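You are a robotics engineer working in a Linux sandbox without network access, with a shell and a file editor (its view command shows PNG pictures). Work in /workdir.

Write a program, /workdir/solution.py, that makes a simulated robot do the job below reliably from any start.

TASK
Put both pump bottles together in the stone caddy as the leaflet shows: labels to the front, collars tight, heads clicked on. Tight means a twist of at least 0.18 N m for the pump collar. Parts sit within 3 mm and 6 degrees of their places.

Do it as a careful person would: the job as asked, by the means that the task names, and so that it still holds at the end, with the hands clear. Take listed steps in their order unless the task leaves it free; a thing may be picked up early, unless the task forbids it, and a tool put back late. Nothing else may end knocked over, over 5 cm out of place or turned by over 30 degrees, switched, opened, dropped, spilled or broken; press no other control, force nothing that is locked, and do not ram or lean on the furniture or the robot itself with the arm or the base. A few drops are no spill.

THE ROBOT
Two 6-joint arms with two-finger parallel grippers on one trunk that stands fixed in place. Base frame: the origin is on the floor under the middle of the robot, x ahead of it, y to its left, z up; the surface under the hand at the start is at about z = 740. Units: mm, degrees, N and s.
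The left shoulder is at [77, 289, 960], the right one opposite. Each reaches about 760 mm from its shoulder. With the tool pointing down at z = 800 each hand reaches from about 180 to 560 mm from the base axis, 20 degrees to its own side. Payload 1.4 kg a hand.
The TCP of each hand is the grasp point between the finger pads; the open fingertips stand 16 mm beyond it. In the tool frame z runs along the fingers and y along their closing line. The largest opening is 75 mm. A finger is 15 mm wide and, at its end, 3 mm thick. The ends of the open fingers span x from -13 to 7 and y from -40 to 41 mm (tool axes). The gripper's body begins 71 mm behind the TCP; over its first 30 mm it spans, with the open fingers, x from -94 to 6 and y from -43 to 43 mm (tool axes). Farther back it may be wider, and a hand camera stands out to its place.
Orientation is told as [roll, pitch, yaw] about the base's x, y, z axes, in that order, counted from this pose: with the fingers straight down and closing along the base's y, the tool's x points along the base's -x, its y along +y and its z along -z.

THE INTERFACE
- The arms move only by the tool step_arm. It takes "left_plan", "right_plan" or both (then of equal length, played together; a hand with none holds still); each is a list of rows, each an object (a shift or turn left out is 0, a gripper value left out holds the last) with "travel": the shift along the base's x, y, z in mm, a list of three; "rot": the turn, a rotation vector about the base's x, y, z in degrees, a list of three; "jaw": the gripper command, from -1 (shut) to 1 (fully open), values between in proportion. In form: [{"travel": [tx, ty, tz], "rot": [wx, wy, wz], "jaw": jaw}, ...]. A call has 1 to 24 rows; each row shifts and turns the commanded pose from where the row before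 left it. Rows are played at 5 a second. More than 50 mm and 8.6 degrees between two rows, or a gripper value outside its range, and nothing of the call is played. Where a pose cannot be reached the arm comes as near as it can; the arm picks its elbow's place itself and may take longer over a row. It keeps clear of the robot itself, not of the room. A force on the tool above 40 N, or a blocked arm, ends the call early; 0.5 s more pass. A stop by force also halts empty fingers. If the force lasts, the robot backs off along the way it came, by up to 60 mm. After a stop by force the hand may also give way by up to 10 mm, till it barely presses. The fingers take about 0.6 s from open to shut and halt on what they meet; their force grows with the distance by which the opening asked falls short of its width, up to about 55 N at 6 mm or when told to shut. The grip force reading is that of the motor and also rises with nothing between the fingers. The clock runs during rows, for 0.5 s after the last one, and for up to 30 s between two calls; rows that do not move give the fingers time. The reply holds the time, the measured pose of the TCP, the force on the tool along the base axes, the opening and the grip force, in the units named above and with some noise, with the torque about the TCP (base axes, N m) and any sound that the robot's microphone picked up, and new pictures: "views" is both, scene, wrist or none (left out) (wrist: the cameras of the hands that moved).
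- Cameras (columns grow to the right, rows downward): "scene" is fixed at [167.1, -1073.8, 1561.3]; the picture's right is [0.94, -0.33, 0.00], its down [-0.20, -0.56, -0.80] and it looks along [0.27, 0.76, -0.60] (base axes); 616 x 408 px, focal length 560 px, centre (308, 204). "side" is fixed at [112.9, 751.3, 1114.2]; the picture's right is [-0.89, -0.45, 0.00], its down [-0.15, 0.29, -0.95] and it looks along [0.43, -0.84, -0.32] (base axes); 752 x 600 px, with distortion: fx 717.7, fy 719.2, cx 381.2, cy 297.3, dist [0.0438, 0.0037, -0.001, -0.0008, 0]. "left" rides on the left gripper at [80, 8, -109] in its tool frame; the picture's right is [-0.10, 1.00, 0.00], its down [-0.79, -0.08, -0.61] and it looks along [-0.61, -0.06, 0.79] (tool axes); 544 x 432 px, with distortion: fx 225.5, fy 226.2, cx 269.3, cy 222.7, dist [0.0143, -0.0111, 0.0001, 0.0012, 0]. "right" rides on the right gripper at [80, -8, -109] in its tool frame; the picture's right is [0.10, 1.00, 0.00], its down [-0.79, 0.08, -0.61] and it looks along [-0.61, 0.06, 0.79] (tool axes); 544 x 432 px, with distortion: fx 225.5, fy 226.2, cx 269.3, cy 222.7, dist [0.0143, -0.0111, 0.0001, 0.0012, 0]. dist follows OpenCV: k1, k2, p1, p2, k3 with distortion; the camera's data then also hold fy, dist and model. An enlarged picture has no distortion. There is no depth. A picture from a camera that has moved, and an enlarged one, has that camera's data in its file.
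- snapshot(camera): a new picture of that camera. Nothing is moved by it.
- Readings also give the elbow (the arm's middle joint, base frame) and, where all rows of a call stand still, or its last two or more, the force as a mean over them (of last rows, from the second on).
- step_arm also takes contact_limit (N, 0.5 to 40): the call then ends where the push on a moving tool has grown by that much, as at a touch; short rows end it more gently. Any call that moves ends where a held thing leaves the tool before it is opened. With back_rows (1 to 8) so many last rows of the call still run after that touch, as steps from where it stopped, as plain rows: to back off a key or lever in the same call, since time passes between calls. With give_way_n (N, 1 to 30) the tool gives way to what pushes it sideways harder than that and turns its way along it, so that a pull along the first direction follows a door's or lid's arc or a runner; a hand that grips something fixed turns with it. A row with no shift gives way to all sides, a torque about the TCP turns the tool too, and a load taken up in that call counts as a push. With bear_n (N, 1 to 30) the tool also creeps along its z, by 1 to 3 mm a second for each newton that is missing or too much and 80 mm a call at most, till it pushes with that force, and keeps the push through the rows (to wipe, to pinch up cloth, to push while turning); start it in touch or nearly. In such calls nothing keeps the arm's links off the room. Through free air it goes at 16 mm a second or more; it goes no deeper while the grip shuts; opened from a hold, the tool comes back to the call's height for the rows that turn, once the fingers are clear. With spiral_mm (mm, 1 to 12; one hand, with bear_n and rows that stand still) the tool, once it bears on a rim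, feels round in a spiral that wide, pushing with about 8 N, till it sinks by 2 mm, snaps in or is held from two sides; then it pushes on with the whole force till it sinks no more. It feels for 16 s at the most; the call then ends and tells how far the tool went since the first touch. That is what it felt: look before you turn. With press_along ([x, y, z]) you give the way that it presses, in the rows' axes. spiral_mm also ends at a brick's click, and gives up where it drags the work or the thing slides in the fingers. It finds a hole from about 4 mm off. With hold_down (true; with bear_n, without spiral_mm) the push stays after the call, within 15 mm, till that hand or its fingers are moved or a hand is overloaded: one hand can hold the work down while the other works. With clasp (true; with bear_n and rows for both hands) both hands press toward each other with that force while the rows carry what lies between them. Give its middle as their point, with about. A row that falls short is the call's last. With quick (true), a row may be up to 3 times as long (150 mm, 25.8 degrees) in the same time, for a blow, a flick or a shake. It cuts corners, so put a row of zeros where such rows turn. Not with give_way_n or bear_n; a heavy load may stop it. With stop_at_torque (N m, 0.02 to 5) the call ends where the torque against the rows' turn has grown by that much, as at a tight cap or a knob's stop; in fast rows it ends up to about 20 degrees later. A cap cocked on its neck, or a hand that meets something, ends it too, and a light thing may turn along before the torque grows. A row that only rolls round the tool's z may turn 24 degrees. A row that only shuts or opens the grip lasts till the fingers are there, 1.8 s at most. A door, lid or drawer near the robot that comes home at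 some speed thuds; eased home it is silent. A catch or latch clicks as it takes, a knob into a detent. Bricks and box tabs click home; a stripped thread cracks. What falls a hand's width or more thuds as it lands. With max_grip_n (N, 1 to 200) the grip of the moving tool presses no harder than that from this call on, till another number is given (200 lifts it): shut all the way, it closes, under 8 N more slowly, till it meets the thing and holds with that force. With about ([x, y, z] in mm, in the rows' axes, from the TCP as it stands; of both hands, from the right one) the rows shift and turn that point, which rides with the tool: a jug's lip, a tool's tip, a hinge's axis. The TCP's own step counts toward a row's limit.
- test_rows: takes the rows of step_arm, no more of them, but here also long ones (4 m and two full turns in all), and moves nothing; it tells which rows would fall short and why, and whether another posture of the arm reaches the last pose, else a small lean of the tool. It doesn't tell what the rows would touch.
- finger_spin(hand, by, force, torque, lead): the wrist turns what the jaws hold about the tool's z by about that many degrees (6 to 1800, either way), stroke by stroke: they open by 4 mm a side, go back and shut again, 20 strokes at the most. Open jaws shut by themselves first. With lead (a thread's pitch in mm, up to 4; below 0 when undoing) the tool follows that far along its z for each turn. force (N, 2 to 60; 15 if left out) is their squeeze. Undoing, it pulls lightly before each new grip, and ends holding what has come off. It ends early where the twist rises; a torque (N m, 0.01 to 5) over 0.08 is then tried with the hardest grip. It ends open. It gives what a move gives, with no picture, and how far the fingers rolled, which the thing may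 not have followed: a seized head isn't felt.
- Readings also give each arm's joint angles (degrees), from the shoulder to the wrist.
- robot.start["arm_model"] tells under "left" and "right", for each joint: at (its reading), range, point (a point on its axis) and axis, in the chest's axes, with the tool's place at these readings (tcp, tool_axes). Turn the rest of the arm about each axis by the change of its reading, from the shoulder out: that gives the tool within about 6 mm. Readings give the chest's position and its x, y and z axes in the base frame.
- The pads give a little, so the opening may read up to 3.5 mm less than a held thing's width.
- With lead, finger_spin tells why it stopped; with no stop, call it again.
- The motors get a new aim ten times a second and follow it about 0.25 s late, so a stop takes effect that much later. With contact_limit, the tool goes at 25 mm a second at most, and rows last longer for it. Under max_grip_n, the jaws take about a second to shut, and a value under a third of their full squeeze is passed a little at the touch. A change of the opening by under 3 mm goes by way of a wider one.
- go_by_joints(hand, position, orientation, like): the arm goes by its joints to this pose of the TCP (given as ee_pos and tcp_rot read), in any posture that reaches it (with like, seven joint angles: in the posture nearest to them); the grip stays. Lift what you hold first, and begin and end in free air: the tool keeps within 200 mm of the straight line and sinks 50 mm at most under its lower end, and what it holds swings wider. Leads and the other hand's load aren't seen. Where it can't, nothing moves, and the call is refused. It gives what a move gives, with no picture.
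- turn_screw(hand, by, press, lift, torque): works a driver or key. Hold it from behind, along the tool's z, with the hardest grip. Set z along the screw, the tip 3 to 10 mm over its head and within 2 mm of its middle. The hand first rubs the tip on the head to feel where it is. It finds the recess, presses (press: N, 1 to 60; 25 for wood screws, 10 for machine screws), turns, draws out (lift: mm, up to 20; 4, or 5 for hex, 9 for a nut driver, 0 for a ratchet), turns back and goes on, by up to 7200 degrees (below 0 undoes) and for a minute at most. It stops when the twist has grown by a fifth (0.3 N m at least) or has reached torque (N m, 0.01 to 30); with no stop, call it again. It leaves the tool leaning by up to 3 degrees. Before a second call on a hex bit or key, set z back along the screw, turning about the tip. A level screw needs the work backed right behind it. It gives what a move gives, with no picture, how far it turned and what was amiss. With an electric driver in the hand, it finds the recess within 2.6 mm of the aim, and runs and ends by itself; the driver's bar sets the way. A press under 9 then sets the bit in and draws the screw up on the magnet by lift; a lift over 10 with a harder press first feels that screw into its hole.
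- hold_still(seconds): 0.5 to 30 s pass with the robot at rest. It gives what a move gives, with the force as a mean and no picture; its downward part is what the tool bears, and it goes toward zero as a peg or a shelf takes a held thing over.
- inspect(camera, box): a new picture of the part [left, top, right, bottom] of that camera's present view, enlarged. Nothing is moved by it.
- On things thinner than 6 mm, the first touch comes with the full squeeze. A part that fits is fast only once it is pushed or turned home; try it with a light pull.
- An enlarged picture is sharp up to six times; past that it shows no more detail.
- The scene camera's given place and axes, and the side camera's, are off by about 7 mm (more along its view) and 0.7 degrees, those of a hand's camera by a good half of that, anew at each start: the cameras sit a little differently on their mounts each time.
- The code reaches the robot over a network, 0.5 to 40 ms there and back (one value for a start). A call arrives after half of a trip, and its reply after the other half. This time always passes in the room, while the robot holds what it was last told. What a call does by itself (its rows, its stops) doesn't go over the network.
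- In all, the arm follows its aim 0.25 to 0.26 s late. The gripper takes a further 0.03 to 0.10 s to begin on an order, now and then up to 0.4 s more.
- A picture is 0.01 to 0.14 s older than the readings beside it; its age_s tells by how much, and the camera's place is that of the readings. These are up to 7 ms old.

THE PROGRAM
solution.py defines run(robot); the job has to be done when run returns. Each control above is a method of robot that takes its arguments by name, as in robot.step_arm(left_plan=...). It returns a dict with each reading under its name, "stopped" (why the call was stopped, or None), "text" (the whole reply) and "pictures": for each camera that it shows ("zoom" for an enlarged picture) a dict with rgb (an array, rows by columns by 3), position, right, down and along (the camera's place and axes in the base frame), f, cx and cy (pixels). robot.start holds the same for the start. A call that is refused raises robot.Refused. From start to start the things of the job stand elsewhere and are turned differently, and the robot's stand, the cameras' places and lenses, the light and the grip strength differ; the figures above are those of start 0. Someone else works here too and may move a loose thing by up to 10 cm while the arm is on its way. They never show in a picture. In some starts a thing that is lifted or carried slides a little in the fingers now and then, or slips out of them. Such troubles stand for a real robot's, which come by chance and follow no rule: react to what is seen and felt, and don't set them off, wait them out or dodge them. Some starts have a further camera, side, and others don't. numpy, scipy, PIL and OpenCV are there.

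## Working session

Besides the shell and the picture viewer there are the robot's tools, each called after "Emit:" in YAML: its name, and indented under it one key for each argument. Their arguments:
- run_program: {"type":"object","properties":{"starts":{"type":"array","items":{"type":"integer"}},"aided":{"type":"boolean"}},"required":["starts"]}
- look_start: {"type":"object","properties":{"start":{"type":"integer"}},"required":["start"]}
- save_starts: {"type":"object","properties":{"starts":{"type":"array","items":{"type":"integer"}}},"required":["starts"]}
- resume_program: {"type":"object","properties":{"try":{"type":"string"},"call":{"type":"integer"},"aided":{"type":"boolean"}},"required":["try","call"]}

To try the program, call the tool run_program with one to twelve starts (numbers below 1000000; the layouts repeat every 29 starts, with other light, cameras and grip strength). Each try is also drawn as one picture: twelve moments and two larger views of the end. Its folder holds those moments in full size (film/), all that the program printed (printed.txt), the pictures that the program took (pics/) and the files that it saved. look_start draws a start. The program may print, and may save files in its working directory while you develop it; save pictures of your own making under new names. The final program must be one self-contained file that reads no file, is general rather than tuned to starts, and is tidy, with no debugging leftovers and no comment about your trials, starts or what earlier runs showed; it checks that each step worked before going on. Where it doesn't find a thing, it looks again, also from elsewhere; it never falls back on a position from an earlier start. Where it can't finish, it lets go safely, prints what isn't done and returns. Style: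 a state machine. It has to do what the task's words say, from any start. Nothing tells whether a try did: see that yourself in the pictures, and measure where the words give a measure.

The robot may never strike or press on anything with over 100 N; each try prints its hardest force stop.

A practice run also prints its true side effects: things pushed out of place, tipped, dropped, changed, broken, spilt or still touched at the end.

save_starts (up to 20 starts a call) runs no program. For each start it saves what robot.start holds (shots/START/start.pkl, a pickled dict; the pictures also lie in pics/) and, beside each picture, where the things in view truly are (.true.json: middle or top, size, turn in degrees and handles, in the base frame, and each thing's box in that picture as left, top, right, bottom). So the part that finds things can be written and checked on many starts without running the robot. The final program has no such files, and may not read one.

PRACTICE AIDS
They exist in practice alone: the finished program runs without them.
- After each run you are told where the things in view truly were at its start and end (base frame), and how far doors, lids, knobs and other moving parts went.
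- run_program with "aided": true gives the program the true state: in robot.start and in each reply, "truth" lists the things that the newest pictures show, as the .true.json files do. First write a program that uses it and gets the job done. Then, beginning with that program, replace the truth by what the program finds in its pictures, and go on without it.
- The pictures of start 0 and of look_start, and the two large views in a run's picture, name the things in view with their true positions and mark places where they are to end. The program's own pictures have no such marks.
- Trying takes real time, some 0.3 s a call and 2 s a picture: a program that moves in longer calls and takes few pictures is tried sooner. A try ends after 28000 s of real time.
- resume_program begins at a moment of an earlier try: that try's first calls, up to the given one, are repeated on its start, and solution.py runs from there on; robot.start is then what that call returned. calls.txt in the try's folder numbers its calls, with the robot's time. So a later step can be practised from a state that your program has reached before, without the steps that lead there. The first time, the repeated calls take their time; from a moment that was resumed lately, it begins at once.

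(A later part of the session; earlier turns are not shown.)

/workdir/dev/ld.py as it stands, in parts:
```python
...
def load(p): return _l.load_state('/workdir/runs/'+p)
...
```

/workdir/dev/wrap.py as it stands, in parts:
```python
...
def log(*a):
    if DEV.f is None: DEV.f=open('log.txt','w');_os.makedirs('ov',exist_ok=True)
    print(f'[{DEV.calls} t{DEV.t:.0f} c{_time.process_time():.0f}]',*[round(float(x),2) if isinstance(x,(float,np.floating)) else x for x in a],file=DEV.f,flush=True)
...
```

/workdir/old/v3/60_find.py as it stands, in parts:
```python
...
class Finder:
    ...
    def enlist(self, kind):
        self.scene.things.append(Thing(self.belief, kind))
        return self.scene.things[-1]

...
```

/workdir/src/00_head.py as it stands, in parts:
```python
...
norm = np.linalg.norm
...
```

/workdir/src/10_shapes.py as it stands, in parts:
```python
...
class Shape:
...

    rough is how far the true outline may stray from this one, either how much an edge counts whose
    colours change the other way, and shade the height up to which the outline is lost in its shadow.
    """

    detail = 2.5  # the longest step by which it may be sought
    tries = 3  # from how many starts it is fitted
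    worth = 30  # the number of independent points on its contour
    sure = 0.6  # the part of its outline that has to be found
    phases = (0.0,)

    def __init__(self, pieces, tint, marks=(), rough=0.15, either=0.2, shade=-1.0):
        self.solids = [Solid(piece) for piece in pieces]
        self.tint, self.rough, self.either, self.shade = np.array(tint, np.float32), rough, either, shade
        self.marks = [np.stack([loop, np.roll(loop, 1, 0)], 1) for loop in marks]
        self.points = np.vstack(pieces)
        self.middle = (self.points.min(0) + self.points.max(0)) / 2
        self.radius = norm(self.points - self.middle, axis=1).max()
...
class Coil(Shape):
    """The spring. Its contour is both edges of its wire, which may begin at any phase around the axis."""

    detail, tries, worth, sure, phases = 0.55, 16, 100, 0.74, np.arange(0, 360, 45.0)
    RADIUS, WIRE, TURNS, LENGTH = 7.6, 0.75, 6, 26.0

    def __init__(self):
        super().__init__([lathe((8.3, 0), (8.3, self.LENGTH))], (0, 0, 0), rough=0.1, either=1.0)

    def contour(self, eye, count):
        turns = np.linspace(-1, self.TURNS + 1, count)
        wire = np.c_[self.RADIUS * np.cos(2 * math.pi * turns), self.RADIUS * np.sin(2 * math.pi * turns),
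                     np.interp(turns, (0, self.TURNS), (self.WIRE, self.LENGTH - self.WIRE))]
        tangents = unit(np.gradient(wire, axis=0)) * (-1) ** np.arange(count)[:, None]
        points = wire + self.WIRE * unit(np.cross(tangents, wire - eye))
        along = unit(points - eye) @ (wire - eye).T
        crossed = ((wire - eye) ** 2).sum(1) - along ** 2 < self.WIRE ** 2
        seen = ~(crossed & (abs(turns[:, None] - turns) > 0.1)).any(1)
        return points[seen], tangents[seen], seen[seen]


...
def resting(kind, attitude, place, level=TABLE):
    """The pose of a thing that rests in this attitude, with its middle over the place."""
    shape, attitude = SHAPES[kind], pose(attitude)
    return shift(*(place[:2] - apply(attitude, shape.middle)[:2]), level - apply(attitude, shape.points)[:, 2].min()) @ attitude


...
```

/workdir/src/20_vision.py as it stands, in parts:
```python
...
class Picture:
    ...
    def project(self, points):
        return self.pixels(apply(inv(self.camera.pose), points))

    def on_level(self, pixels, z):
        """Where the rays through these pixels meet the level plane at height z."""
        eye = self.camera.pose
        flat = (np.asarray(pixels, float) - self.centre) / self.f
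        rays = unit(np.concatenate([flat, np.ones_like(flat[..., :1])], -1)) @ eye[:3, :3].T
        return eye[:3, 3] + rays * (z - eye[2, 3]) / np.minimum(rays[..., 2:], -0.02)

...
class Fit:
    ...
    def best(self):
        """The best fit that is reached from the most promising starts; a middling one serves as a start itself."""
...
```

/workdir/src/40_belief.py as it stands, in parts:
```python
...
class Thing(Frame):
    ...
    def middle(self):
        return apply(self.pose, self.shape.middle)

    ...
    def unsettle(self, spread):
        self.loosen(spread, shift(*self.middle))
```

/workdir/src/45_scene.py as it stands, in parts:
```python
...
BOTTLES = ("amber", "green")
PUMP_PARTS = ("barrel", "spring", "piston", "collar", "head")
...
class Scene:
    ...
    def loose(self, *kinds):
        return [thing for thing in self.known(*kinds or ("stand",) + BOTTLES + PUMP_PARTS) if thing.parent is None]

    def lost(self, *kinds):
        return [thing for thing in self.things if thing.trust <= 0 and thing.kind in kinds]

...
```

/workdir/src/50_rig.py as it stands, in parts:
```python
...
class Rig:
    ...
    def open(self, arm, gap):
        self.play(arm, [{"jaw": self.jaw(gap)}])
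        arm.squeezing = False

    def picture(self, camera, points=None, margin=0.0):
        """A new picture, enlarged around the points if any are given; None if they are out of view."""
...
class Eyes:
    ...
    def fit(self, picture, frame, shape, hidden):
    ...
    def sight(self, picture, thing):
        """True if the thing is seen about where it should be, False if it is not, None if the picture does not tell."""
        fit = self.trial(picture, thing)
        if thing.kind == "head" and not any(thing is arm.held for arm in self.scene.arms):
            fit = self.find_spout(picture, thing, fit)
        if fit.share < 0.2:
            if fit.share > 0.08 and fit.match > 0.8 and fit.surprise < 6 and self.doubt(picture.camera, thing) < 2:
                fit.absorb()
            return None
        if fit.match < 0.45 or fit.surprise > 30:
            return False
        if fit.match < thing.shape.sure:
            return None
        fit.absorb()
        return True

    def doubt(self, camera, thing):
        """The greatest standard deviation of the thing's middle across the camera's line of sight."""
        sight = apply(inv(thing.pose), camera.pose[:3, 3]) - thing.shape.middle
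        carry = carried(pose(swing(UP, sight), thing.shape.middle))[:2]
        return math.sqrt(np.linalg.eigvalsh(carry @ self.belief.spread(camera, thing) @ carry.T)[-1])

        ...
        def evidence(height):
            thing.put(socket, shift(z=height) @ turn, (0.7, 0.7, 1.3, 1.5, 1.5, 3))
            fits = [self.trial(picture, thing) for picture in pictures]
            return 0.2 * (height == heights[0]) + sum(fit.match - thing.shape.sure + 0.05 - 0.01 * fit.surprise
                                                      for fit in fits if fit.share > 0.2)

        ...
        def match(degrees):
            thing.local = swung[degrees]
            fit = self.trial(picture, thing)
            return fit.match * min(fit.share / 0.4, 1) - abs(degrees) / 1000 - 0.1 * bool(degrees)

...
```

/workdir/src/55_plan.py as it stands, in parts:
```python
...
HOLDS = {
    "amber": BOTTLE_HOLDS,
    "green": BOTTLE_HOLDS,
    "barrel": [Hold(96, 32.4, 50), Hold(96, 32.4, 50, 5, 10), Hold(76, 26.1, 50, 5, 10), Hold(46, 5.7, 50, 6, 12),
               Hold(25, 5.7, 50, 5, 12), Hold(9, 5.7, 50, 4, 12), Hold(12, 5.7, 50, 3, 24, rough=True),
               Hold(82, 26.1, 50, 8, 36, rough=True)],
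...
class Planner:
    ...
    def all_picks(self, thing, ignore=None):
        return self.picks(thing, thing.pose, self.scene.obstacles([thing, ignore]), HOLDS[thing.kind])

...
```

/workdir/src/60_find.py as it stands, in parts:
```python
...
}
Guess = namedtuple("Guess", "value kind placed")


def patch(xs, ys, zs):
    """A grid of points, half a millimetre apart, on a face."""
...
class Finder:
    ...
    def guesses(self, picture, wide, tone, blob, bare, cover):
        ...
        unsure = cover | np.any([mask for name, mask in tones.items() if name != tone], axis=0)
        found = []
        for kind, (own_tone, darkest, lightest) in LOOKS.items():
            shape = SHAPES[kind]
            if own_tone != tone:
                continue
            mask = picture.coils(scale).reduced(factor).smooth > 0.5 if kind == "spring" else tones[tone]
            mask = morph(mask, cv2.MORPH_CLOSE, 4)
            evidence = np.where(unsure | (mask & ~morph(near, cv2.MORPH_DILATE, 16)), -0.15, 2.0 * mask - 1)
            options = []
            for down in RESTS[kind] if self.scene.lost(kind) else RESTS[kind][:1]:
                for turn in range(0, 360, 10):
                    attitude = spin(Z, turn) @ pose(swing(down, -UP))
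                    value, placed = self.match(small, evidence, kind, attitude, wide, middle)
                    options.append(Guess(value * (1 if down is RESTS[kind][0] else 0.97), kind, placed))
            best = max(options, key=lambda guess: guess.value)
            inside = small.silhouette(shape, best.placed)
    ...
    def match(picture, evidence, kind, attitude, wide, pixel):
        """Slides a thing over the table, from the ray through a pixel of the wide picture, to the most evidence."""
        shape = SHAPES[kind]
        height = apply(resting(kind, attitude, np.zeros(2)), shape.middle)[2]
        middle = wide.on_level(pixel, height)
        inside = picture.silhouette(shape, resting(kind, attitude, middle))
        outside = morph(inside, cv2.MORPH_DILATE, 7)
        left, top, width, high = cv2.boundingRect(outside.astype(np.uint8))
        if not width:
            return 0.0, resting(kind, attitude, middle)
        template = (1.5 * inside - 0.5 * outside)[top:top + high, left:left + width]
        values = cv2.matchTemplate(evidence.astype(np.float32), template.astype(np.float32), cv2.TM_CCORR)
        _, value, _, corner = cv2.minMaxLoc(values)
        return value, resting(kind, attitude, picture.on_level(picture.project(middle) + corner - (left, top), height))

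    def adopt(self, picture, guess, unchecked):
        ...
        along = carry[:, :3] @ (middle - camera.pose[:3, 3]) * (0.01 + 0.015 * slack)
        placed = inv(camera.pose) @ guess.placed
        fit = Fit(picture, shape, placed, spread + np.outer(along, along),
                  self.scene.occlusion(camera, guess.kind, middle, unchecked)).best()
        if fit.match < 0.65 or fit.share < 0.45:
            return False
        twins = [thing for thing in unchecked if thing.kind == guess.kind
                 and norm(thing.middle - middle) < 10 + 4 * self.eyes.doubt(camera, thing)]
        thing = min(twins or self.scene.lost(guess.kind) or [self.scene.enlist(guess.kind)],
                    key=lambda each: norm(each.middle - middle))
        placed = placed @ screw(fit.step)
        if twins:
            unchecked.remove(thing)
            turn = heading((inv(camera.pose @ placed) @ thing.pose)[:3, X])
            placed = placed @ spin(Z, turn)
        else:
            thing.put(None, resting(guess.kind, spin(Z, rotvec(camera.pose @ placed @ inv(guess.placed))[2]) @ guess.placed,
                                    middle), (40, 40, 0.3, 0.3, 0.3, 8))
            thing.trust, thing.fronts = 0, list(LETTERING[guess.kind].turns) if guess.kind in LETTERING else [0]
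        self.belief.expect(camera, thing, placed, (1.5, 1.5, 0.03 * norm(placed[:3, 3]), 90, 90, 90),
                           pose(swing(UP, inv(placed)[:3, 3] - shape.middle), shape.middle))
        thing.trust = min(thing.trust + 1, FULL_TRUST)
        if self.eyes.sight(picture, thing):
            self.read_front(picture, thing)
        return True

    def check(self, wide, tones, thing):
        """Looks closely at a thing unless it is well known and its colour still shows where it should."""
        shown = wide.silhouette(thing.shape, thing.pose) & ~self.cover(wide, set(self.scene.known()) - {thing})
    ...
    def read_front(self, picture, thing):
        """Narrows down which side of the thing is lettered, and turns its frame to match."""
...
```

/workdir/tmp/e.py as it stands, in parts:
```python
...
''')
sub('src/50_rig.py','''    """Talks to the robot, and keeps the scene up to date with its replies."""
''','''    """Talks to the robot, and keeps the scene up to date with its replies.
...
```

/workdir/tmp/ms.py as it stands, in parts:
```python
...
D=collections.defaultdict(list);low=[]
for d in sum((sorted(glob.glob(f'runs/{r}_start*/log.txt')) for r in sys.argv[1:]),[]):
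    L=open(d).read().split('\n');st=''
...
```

View /workdir/tmp/a.png

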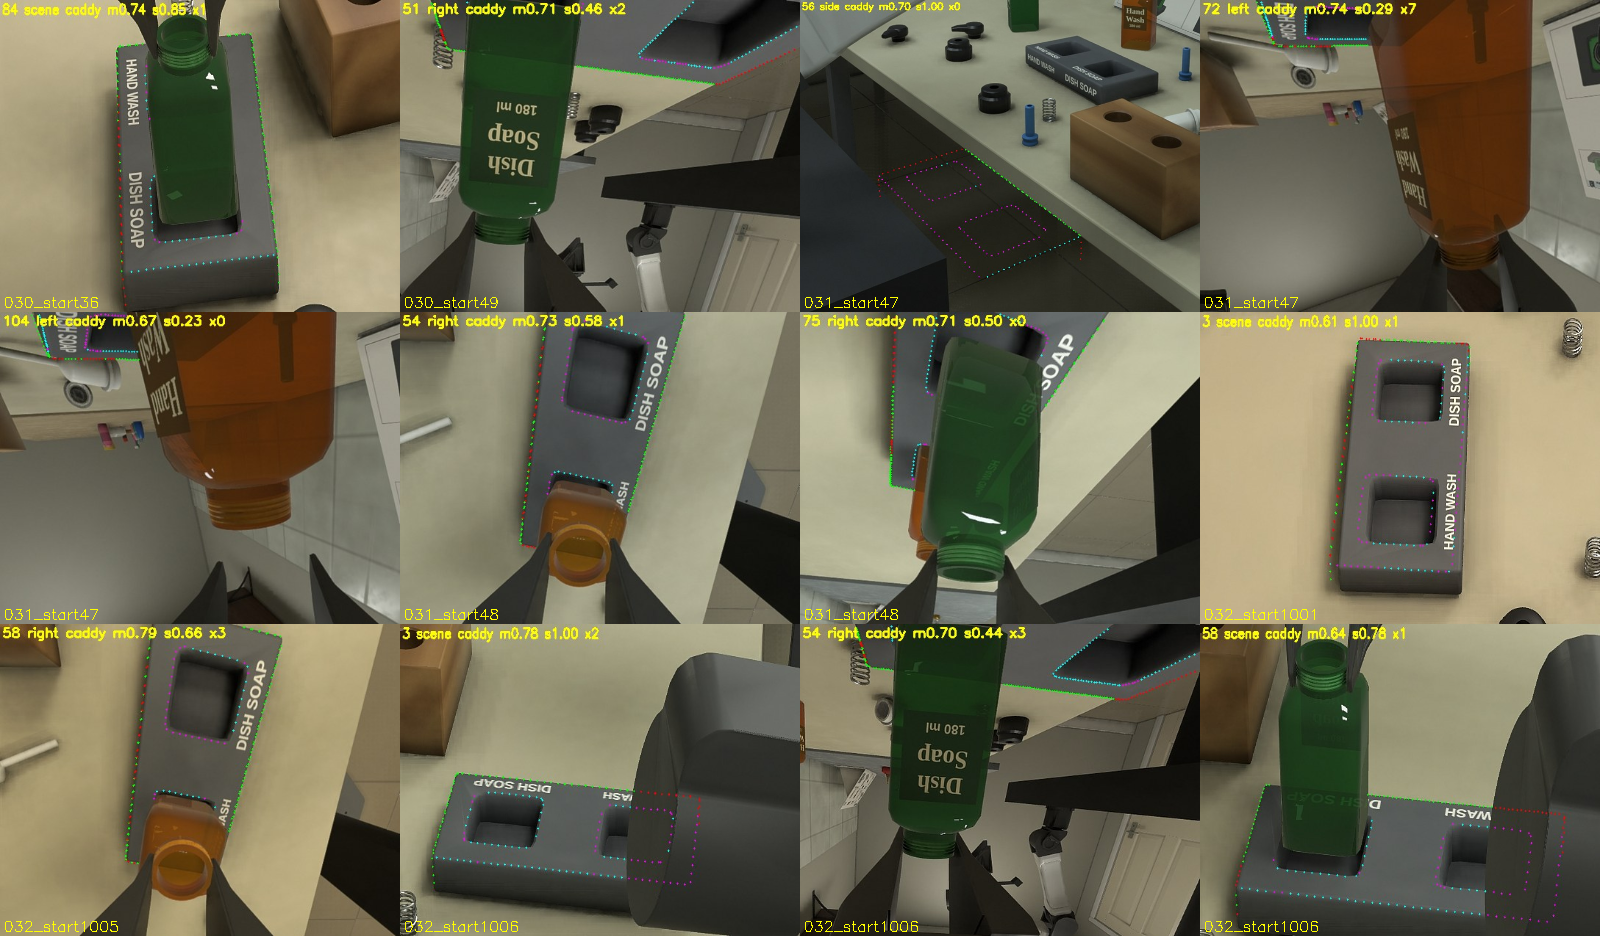

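```bash
cd /workdir; export OMP_NUM_THREADS=1 OPENBLAS_NUM_THREADS=1; cat > tmp/s.py <<'EOF'
from dev.sub import *
sub('src/10_shapes.py',
"""    sure = 0.6  # the part of its outline that has to be found
""","""    sure = 0.6  # the part of its outline that has to be found where it is expected
    clear = 0.8  # the same, where its place is in doubt
""",
"""    detail, tries, worth, sure, phases = 0.55, 16, 100, 0.74, np.arange(0, 360, 45.0)""",
"""    detail, tries, worth, sure, clear, phases = 0.55, 16, 100, 0.74, 0.74, np.arange(0, 360, 45.0)""")
sub('src/50_rig.py',
"""        if fit.share < 0.2:
            if fit.share > 0.08 and fit.match > 0.8 and fit.surprise < 6 and self.doubt(picture.camera, thing) < 2:""",
"""        doubt = self.doubt(picture.camera, thing)
        if fit.share < 0.2:
            if fit.share > 0.08 and fit.match > 0.8 and fit.surprise < 6 and doubt < 2:""",
"""        if fit.match < thing.shape.sure:
            return None""","""        if fit.match < (thing.shape.sure if doubt < 7 else thing.shape.clear):
            return None""")
sub('src/60_find.py',
"""        values = cv2.matchTemplate(evidence.astype(np.float32), template.astype(np.float32), cv2.TM_CCORR)
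        _, value, _, corner = cv2.minMaxLoc(values)
        return value, resting(kind, attitude, picture.on_level(picture.project(middle) + corner - (left, top), height))""",
"""        padded = np.pad(evidence.astype(np.float32), OVERHANG, constant_values=UNSURE)
        _, value, _, corner = cv2.minMaxLoc(cv2.matchTemplate(padded, template.astype(np.float32), cv2.TM_CCORR))
        pixel = picture.project(middle) + corner - (left, top) - OVERHANG
        return value, resting(kind, attitude, picture.on_level(pixel, height))""",
"""cv2.MORPH_DILATE, 16)), -0.15, 2.0 * mask - 1)""","""cv2.MORPH_DILATE, 16)), UNSURE, 2.0 * mask - 1)""",
"""Guess = namedtuple("Guess", "value kind placed")
""","""Guess = namedtuple("Guess", "value kind placed")
UNSURE = -0.15  # the evidence of a pixel that tells nothing, between -1 for bare table and 1 for the right tone
OVERHANG = 24  # the pixels by which a thing may jut out of a picture
""",
"""        thing = min(twins or self.scene.lost(guess.kind) or [self.scene.enlist(guess.kind)],""",
"""        if twins and fit.match < shape.clear:
            return False
        thing = min(twins or self.scene.lost(guess.kind) or [self.scene.enlist(guess.kind)],""",
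"""        if self.eyes.sight(picture, thing):
            self.read_front(picture, thing)
        return True
""","""        if self.eyes.sight(picture, thing):
            self.read_front(picture, thing)
        if fit.match < shape.clear:
            thing.unsettle((0.08 * shape.radius, 0.08 * shape.radius, 0, 0, 0, 3))
        return True
""")
EOF
python -m tmp.s; cat tmp/t6.py; cat dev/layouts.py; cat tmp/t7.py; ls tmp
```

```text
from dev.lib import *
from dev.fake import *
import sys,time,os
V='-v' in sys.argv
ims=[]
_g=Finder.guesses
def g(self,picture,wide,tone,blob,*a):
    r=_g(self,picture,wide,tone,blob,*a);p=wide.on_level(np.argwhere(blob).mean(0)[::-1],750)
    if V: print('    blob',tone,p[:2].round(),blob.sum(),[(x.kind,int(x.value)) for x in r])
    if not r:
        im=picture.rgb[...,::-1].copy();cv2.drawContours(im,cv2.findContours(picture.adopt(wide,blob).astype(np.uint8),0,1)[0],-1,(0,0,255),1);cv2.putText(im,f'{n} {tag} {tone}',(5,40),0,1.3,(255,0,0),3);ims.append(cv2.resize(im,(200,150)))
    return r
Finder.guesses=g
_a=Finder.adopt
def a(self,picture,guess,u):
    r=_a(self,picture,guess,u)
    if V: print('      adopt',guess.kind,r)
    if not r:
        im=picture.rgb[...,::-1].copy();cv2.drawContours(im,cv2.findContours(picture.silhouette(SHAPES[guess.kind],guess.placed).astype(np.uint8),0,1)[0],-1,(0,255,0),2);cv2.putText(im,f'{n} {tag} {guess.kind}',(5,40),0,1.3,(0,0,255),3);ims.append(cv2.resize(im,(200,150)))
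    return r
Finder.adopt=a
for n in [int(x) for x in sys.argv[1:] if x.isdigit()] or STARTS:
    f=Fake(n);sc=Scene(f.start);rig=Rig(f,sc);ey=Eyes(rig,sc);fi=Finder(ey);t0=time.process_time();s=''
    for a_ in sc.arms: ey.find_fingers(a_,Picture(a_.camera,f.start['pictures'][a_.name]))
    for tag in f.views:
        if tag=='side' and '-n' in sys.argv: continue
        f.go(tag);rig.play(sc.arms[0],[{}]);c=[c for c in sc.fixed_cameras+[a.camera for a in sc.arms] if c.name==f.name][0]
        if V: print(tag)
        k=f.n;w=rig.picture(c)
        if not c.parent: fi.place_leaflet(w)
        fi.scan(w)
        if c.parent: fi.place_leaflet(w)
        s+=f' {len(sc.known())}/{f.n-k}'
    out=[];E=[]
    for th in sc.known():
        c=[t for t in f.truth if KIND[t['name']]==th.kind]
        if not c: out.append(f'{th.kind}{th.middle[:2].round()}y{heading(th.pose[:3,0]):.0f}t{th.trust}');continue
        t=min(c,key=lambda t:norm(t['centre']-th.middle));d=norm(t['centre']-th.middle);dy=wrap(heading(th.pose[:3,0])-t['yaw'])*(th.kind in('caddy','amber','green','head','barrel'))
        if d>8 or abs(dy)>5 or th.trust<2 or len(th.fronts)>1: out.append(f'!{th.kind}{th.middle[:2].round()} d{d:.0f} y{dy:.0f} t{th.trust} {th.fronts}')
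        else: E.append(d)
    print(n,s,f'{time.process_time()-t0:.0f}s maxerr {max(E,default=0):.1f}',dict(sc.missing()),*out,flush=True)
from dev.mont import mont
if ims: mont(ims[:63],'tmp/a.png',9)
print(len(ims))
import json,glob,numpy as np
def layout(s):
    th={}
    for f in glob.glob(f'/workdir/shots/{s}/pics/*.true.json'):
        for t in json.load(open(f))['things']: th[(t['name'],tuple(t['centre']))]=t
    return list(th.values())
from dev.ld import *
import time,sys,glob
rng=np.random.default_rng(int(sys.argv[2]))
sts=sorted(glob.glob(f'runs/{sys.argv[1]}/st/*choose.pkl'),key=lambda f:int(f.split('/')[-1].split('_')[0]))
for kind in sys.argv[3:]:
    lv=0 if kind in BOTTLES else PUMP_PARTS.index(kind)+1
    st=next(f for f in sts for j in [load(f[5:])] if sum(map(len,j.stacks.values()))==2*lv+1 and all(s[-1] in j.fast for s in j.stacks.values() if len(s)>4))
    for down in RESTS[kind][1:]:
      for rep in range(2):
        job=load(st[5:]);t=job.scene.loose(*(BOTTLES if lv==0 else [kind]))[0]
        while True:
            t.local=resting(t.kind,spin(Z,rng.uniform(0,360))@pose(swing(down,-UP)),rng.normal(job.scene.best('caddy').middle[:2],130))
            if job.scene.distances(place_balls(t.pose,t.balls),job.scene.obstacles([t]),0).min()>0 and 280<t.middle[0]<720: break
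        o=[];t0=time.time();p=t.middle[:2].round()
        for i in range(4):
            job.patience=30
            s=job.choose();m=job.move
            if s.__name__!='approach': o.append('NONE');break
            o.append(f'{m.thing.kind[:3]} {m.arm.name[0]}{HOLDS[m.thing.kind].index(m.hold)} c{m.cost:.0f} >{angle(m.goal[:3,2],UP):.0f}'+'F'*m.final)
            if m.final: break
            m.thing.local=m.goal
        print(kind,f'{angle(down,-UP):.0f}',p,f'{time.time()-t0:.0f}s',*o,sep=' | ',flush=True)
004_start0.png
004_start10.png
004_start5.png
004_start9.png
005_start0.png
a.png
b.png
c.png
e.py
faces.pkl
fit_barrel.png
fit_bottle.png
fit_caddy.png
fit_collar.png
fit_head.png
fit_piston.png
fit_spring.png
fit_stand.png
hd.py
mem.txt
ms.py
n.txt
o
o1
o1.txt
o2
press.py
r1.py
reach.py
s.py
slide.py
sp.pkl
t.py
t1
t10.py
t11.py
t12.py
t13.py
t2.py
t3.py
t4.py
t5.py
t6.py
t7.py
t8.py
t9.py
```

```bash
cd /workdir; export OMP_NUM_THREADS=1 OPENBLAS_NUM_THREADS=1; sed -i 's/if doubt < 7 else/if doubt < 8.5 else/' src/50_rig.py; python -m tmp.r1 | grep -v '^  '; (python -m tmp.t6 30 31 33 35 36 37 > tmp/o1.txt &  python -m tmp.t6 40 41 42 44 45 47; wait; cat tmp/o1.txt) | cut -c1-250
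```

```text
0.875 0.38095238095238093 [-0.53  3.07  1.28  2.78 -0.27 -1.63] [35.09 23.22 30.97  4.55  4.55  5.  ]
0.3548387096774194 1.0 [21.81 14.52 25.87 -0.78  1.4  -0.97] [27.81 18.92 31.21  4.55  4.55  5.  ]
40  14/15 15/13 15/16 15/6 15/4 15/1 25s maxerr 4.6 {} leaflet[ 825. -193.]y-102t3
41  11/14 15/16 15/14 15/10 15/6 15/3 27s maxerr 0.0 {} leaflet[954. -67.]y-88t3 !stand[ 579. -405.] d12 y-0 t3 [0] !caddy[ 492. -152.] d12 y1 t3 [0] !amber[631. -25.] d13 y1 t3 [0] !green[652. 128.] d14 y1 t3 [0] !barrel[ 382. -386.] d12 y1 t3 [0] !
42  12/14 14/16 15/17 15/4 15/4 15/3 27s maxerr 4.8 {} leaflet[ 840. -109.]y-88t3
44  15/16 15/16 15/14 15/5 15/2 15/2 24s maxerr 6.7 {} leaflet[1014. -232.]y-96t3 stand[ 677. -419.]y90t3
45  15/17 15/13 15/14 15/6 15/3 15/2 27s maxerr 3.6 {} leaflet[774. -17.]y-92t3
47  15/16 15/15 15/16 15/4 15/3 15/3 28s maxerr 4.6 {} leaflet[983.  57.]y-98t3 stand[ 671. -269.]y90t3
48
30  14/16 14/15 15/15 15/4 15/4 15/3 25s maxerr 6.6 {} leaflet[902. -90.]y-104t3 stand[ 623. -413.]y90t3
31  12/12 11/11 14/16 15/7 15/6 15/4 26s maxerr 7.6 {} leaflet[875. -99.]y-82t3
33  15/17 15/15 14/14 14/5 15/4 15/4 27s maxerr 4.0 {} leaflet[918. 144.]y-90t3 !barrel[ 348. -280.] d2 y-1 t1 [0]
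35  15/18 15/14 15/15 15/8 15/4 15/3 27s maxerr 7.8 {} leaflet[960.  34.]y-86t3 !caddy[ 481. -135.] d9 y-0 t3 [0] !amber[493.  53.] d9 y-0 t3 [0] !barrel[ 409. -521.] d9 y-0 t3 [0] !head[375. 244.] d10 y-0 t3 [0] !collar[422.  61.] d9 y-0 t3 [0] !hea
36  14/17 15/15 15/15 15/7 15/5 15/2 27s maxerr 7.8 {} leaflet[ 918. -223.]y-88t3 !spring[ 354. -368.] d6 y0 t1 [0]
37  14/16 14/18 14/14 15/6 15/8 15/6 30s maxerr 7.9 {} leaflet[868. 147.]y-70t3 !stand[ 572. -273.] d8 y0 t3 [0]
64
```

```bash
cd /workdir; export OMP_NUM_THREADS=1 OPENBLAS_NUM_THREADS=1; cat > tmp/t14.py <<'EOF'
from dev.ld import *
import re,glob,sys
for d in sum((sorted(glob.glob(f'runs/{r}_start*/log.txt')) for r in sys.argv[1:]),[]):
    run=d.split('/')[1]
    for l in open(d):
        m=re.match(r'\[(\d+) .*MOVE stand',l)
        if m:
            try: job=load(f'{run}/st/{m.group(1)}_choose.pkl')
            except Exception as e: print(run,e);break
            P=job.planner;st=job.scene.best('stand');o=[]
            for t in job.scene.loose(*PUMP_PARTS,*BOTTLES):
                if norm(t.middle-st.middle)>280: continue
                f=lambda pk:min([(round(float(p.costs.min()),1),HOLDS[t.kind].index(p.hold)) for p in pk],default=(np.inf,0))
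                a=f(P.all_picks(t))
                if a[0]>5: o.append((t.kind,t.middle[:2].round().tolist(),a,f(P.all_picks(t,st))))
            print(run,int(run.split('start')[1])%29,l.strip().split('cost')[1].split('pick')[0],*o);break
EOF
python -m tmp.t14 029 030 031 032
```

```text
029_start27 27  10.35 final False lean 18.0 from [ 570. -209.  778.] to [ 363. -426.]  ('barrel', [673.0, -178.0], (14.0, 7), (0.7, 0))
030_start30 1  14.57 final False lean 30.0 from [ 623. -413.  778.] to [ 473. -342.]  ('barrel', [716.0, -545.0], (inf, 0), (5.3, 4))
030_start36 7  13.47 final False lean 30.0 from [ 622. -371.  778.] to [ 374. -255.]  ('barrel', [712.0, -350.0], (13.0, 5), (3.9, 1))
030_start39 10  10.03 final False lean 30.0 from [ 617. -217.  778.] to [ 590. -410.]  ('spring', [700.0, -123.0], (inf, 0), (0.3, 0))
031_start35 6  17.7 final False lean 30.0 from [ 618. -317.  778.] to [ 421. -319.]  ('barrel', [789.0, -301.0], (inf, 0), (7.7, 5))
031_start44 15  18.22 final False lean 42.0 from [ 675. -419.  778.] to [ 552. -559.]  ('barrel', [773.0, -450.0], (inf, 0), (7.5, 5))
031_start47 18  12.85 final False lean 36.0 from [ 672. -270.  778.] to [ 435. -310.]  ('spring', [757.0, -324.0], (inf, 0), (2.4, 0))
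032_start1000 14  10.8 final False lean 24.0 from [ 563. -361.  778.] to [ 327. -556.]  ('spring', [515.0, -432.0], (9.3, 3), (0.8, 0))
032_start1001 15  18.24 final False lean 42.0 from [ 674. -422.  778.] to [ 552. -562.]  ('barrel', [772.0, -453.0], (inf, 0), (7.5, 5))
032_start1004 18  13.06 final False lean 36.0 from [ 673. -268.  778.] to [ 435. -308.]  ('spring', [758.0, -321.0], (inf, 0), (2.6, 0))
```

```bash
cd /workdir && ls && wc -l src/*.py && ls old && cat dev/fault.py && cat dev/faults.json
```

```text
dev
exp
old
pics
runs
shots
solution.py
src
start0
tmp
   112 src/00_head.py
   240 src/10_shapes.py
   262 src/20_vision.py
    98 src/30_arm.py
   244 src/40_belief.py
   130 src/45_scene.py
   299 src/50_rig.py
   339 src/55_plan.py
   266 src/60_find.py
   539 src/70_job.py
  2529 total
lib.py
src_v0
v1
v2
v3
v4
v5
v6
import json as _json
_START=_os.getcwd().split('start')[-1]
_FAULTS=_json.load(open('/workdir/dev/faults.json')).get(_START,[])
_carry=Job.carry;_play=Rig.play
class _F: armed=None
def _fcarry(self):
    _F.armed=next((f for f in _FAULTS if f[0]==self.move.thing.kind),None) if self.move.goal is not None else None
    try: return _carry(self)
    finally: _F.armed=None
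_fcarry.__name__='carry';Job.carry=_fcarry
def _fplay(self,arm,rows,**o):
    f=_F.armed
    if not (f and arm.held): return _play(self,arm,rows,**o)
    _FAULTS.remove(f);_F.armed=None
    n=max(1,int(len(rows)*f[1]));rows=[dict(r) for r in rows[:n]]
    if len(rows)>1: _play(self,arm,rows[:-1])
    rows[-1]['jaw']=self.jaw(arm.gap+12)
    _play(self,arm,rows[-1:]+[{},{},{}]);_play(self,arm,[{'jaw':-1.0}]);arm.aim=arm.joints
    log('FAULT',f,'at',arm.held.middle)
    return 'the held thing left the tool (injected)'
Rig.play=_fplay
{"1000":[["amber",0.3],["spring",0.4]],
"1001":[["green",0.5],["piston",0.3]],
"1002":[["amber",0.7],["collar",0.4]],
"1003":[["green",0.2],["head",0.4]],
"1004":[["barrel",0.5],["head",0.7]],
"1005":[["barrel",0.8],["collar",0.7]],
"1006":[["spring",0.6],["piston",0.7]],
"1007":[["green",0.9],["spring",0.2]],
"1008":[["piston",0.5],["collar",0.2],["head",0.2]],
"1009":[["barrel",0.3],["spring",0.85],["head",0.55]]}
```

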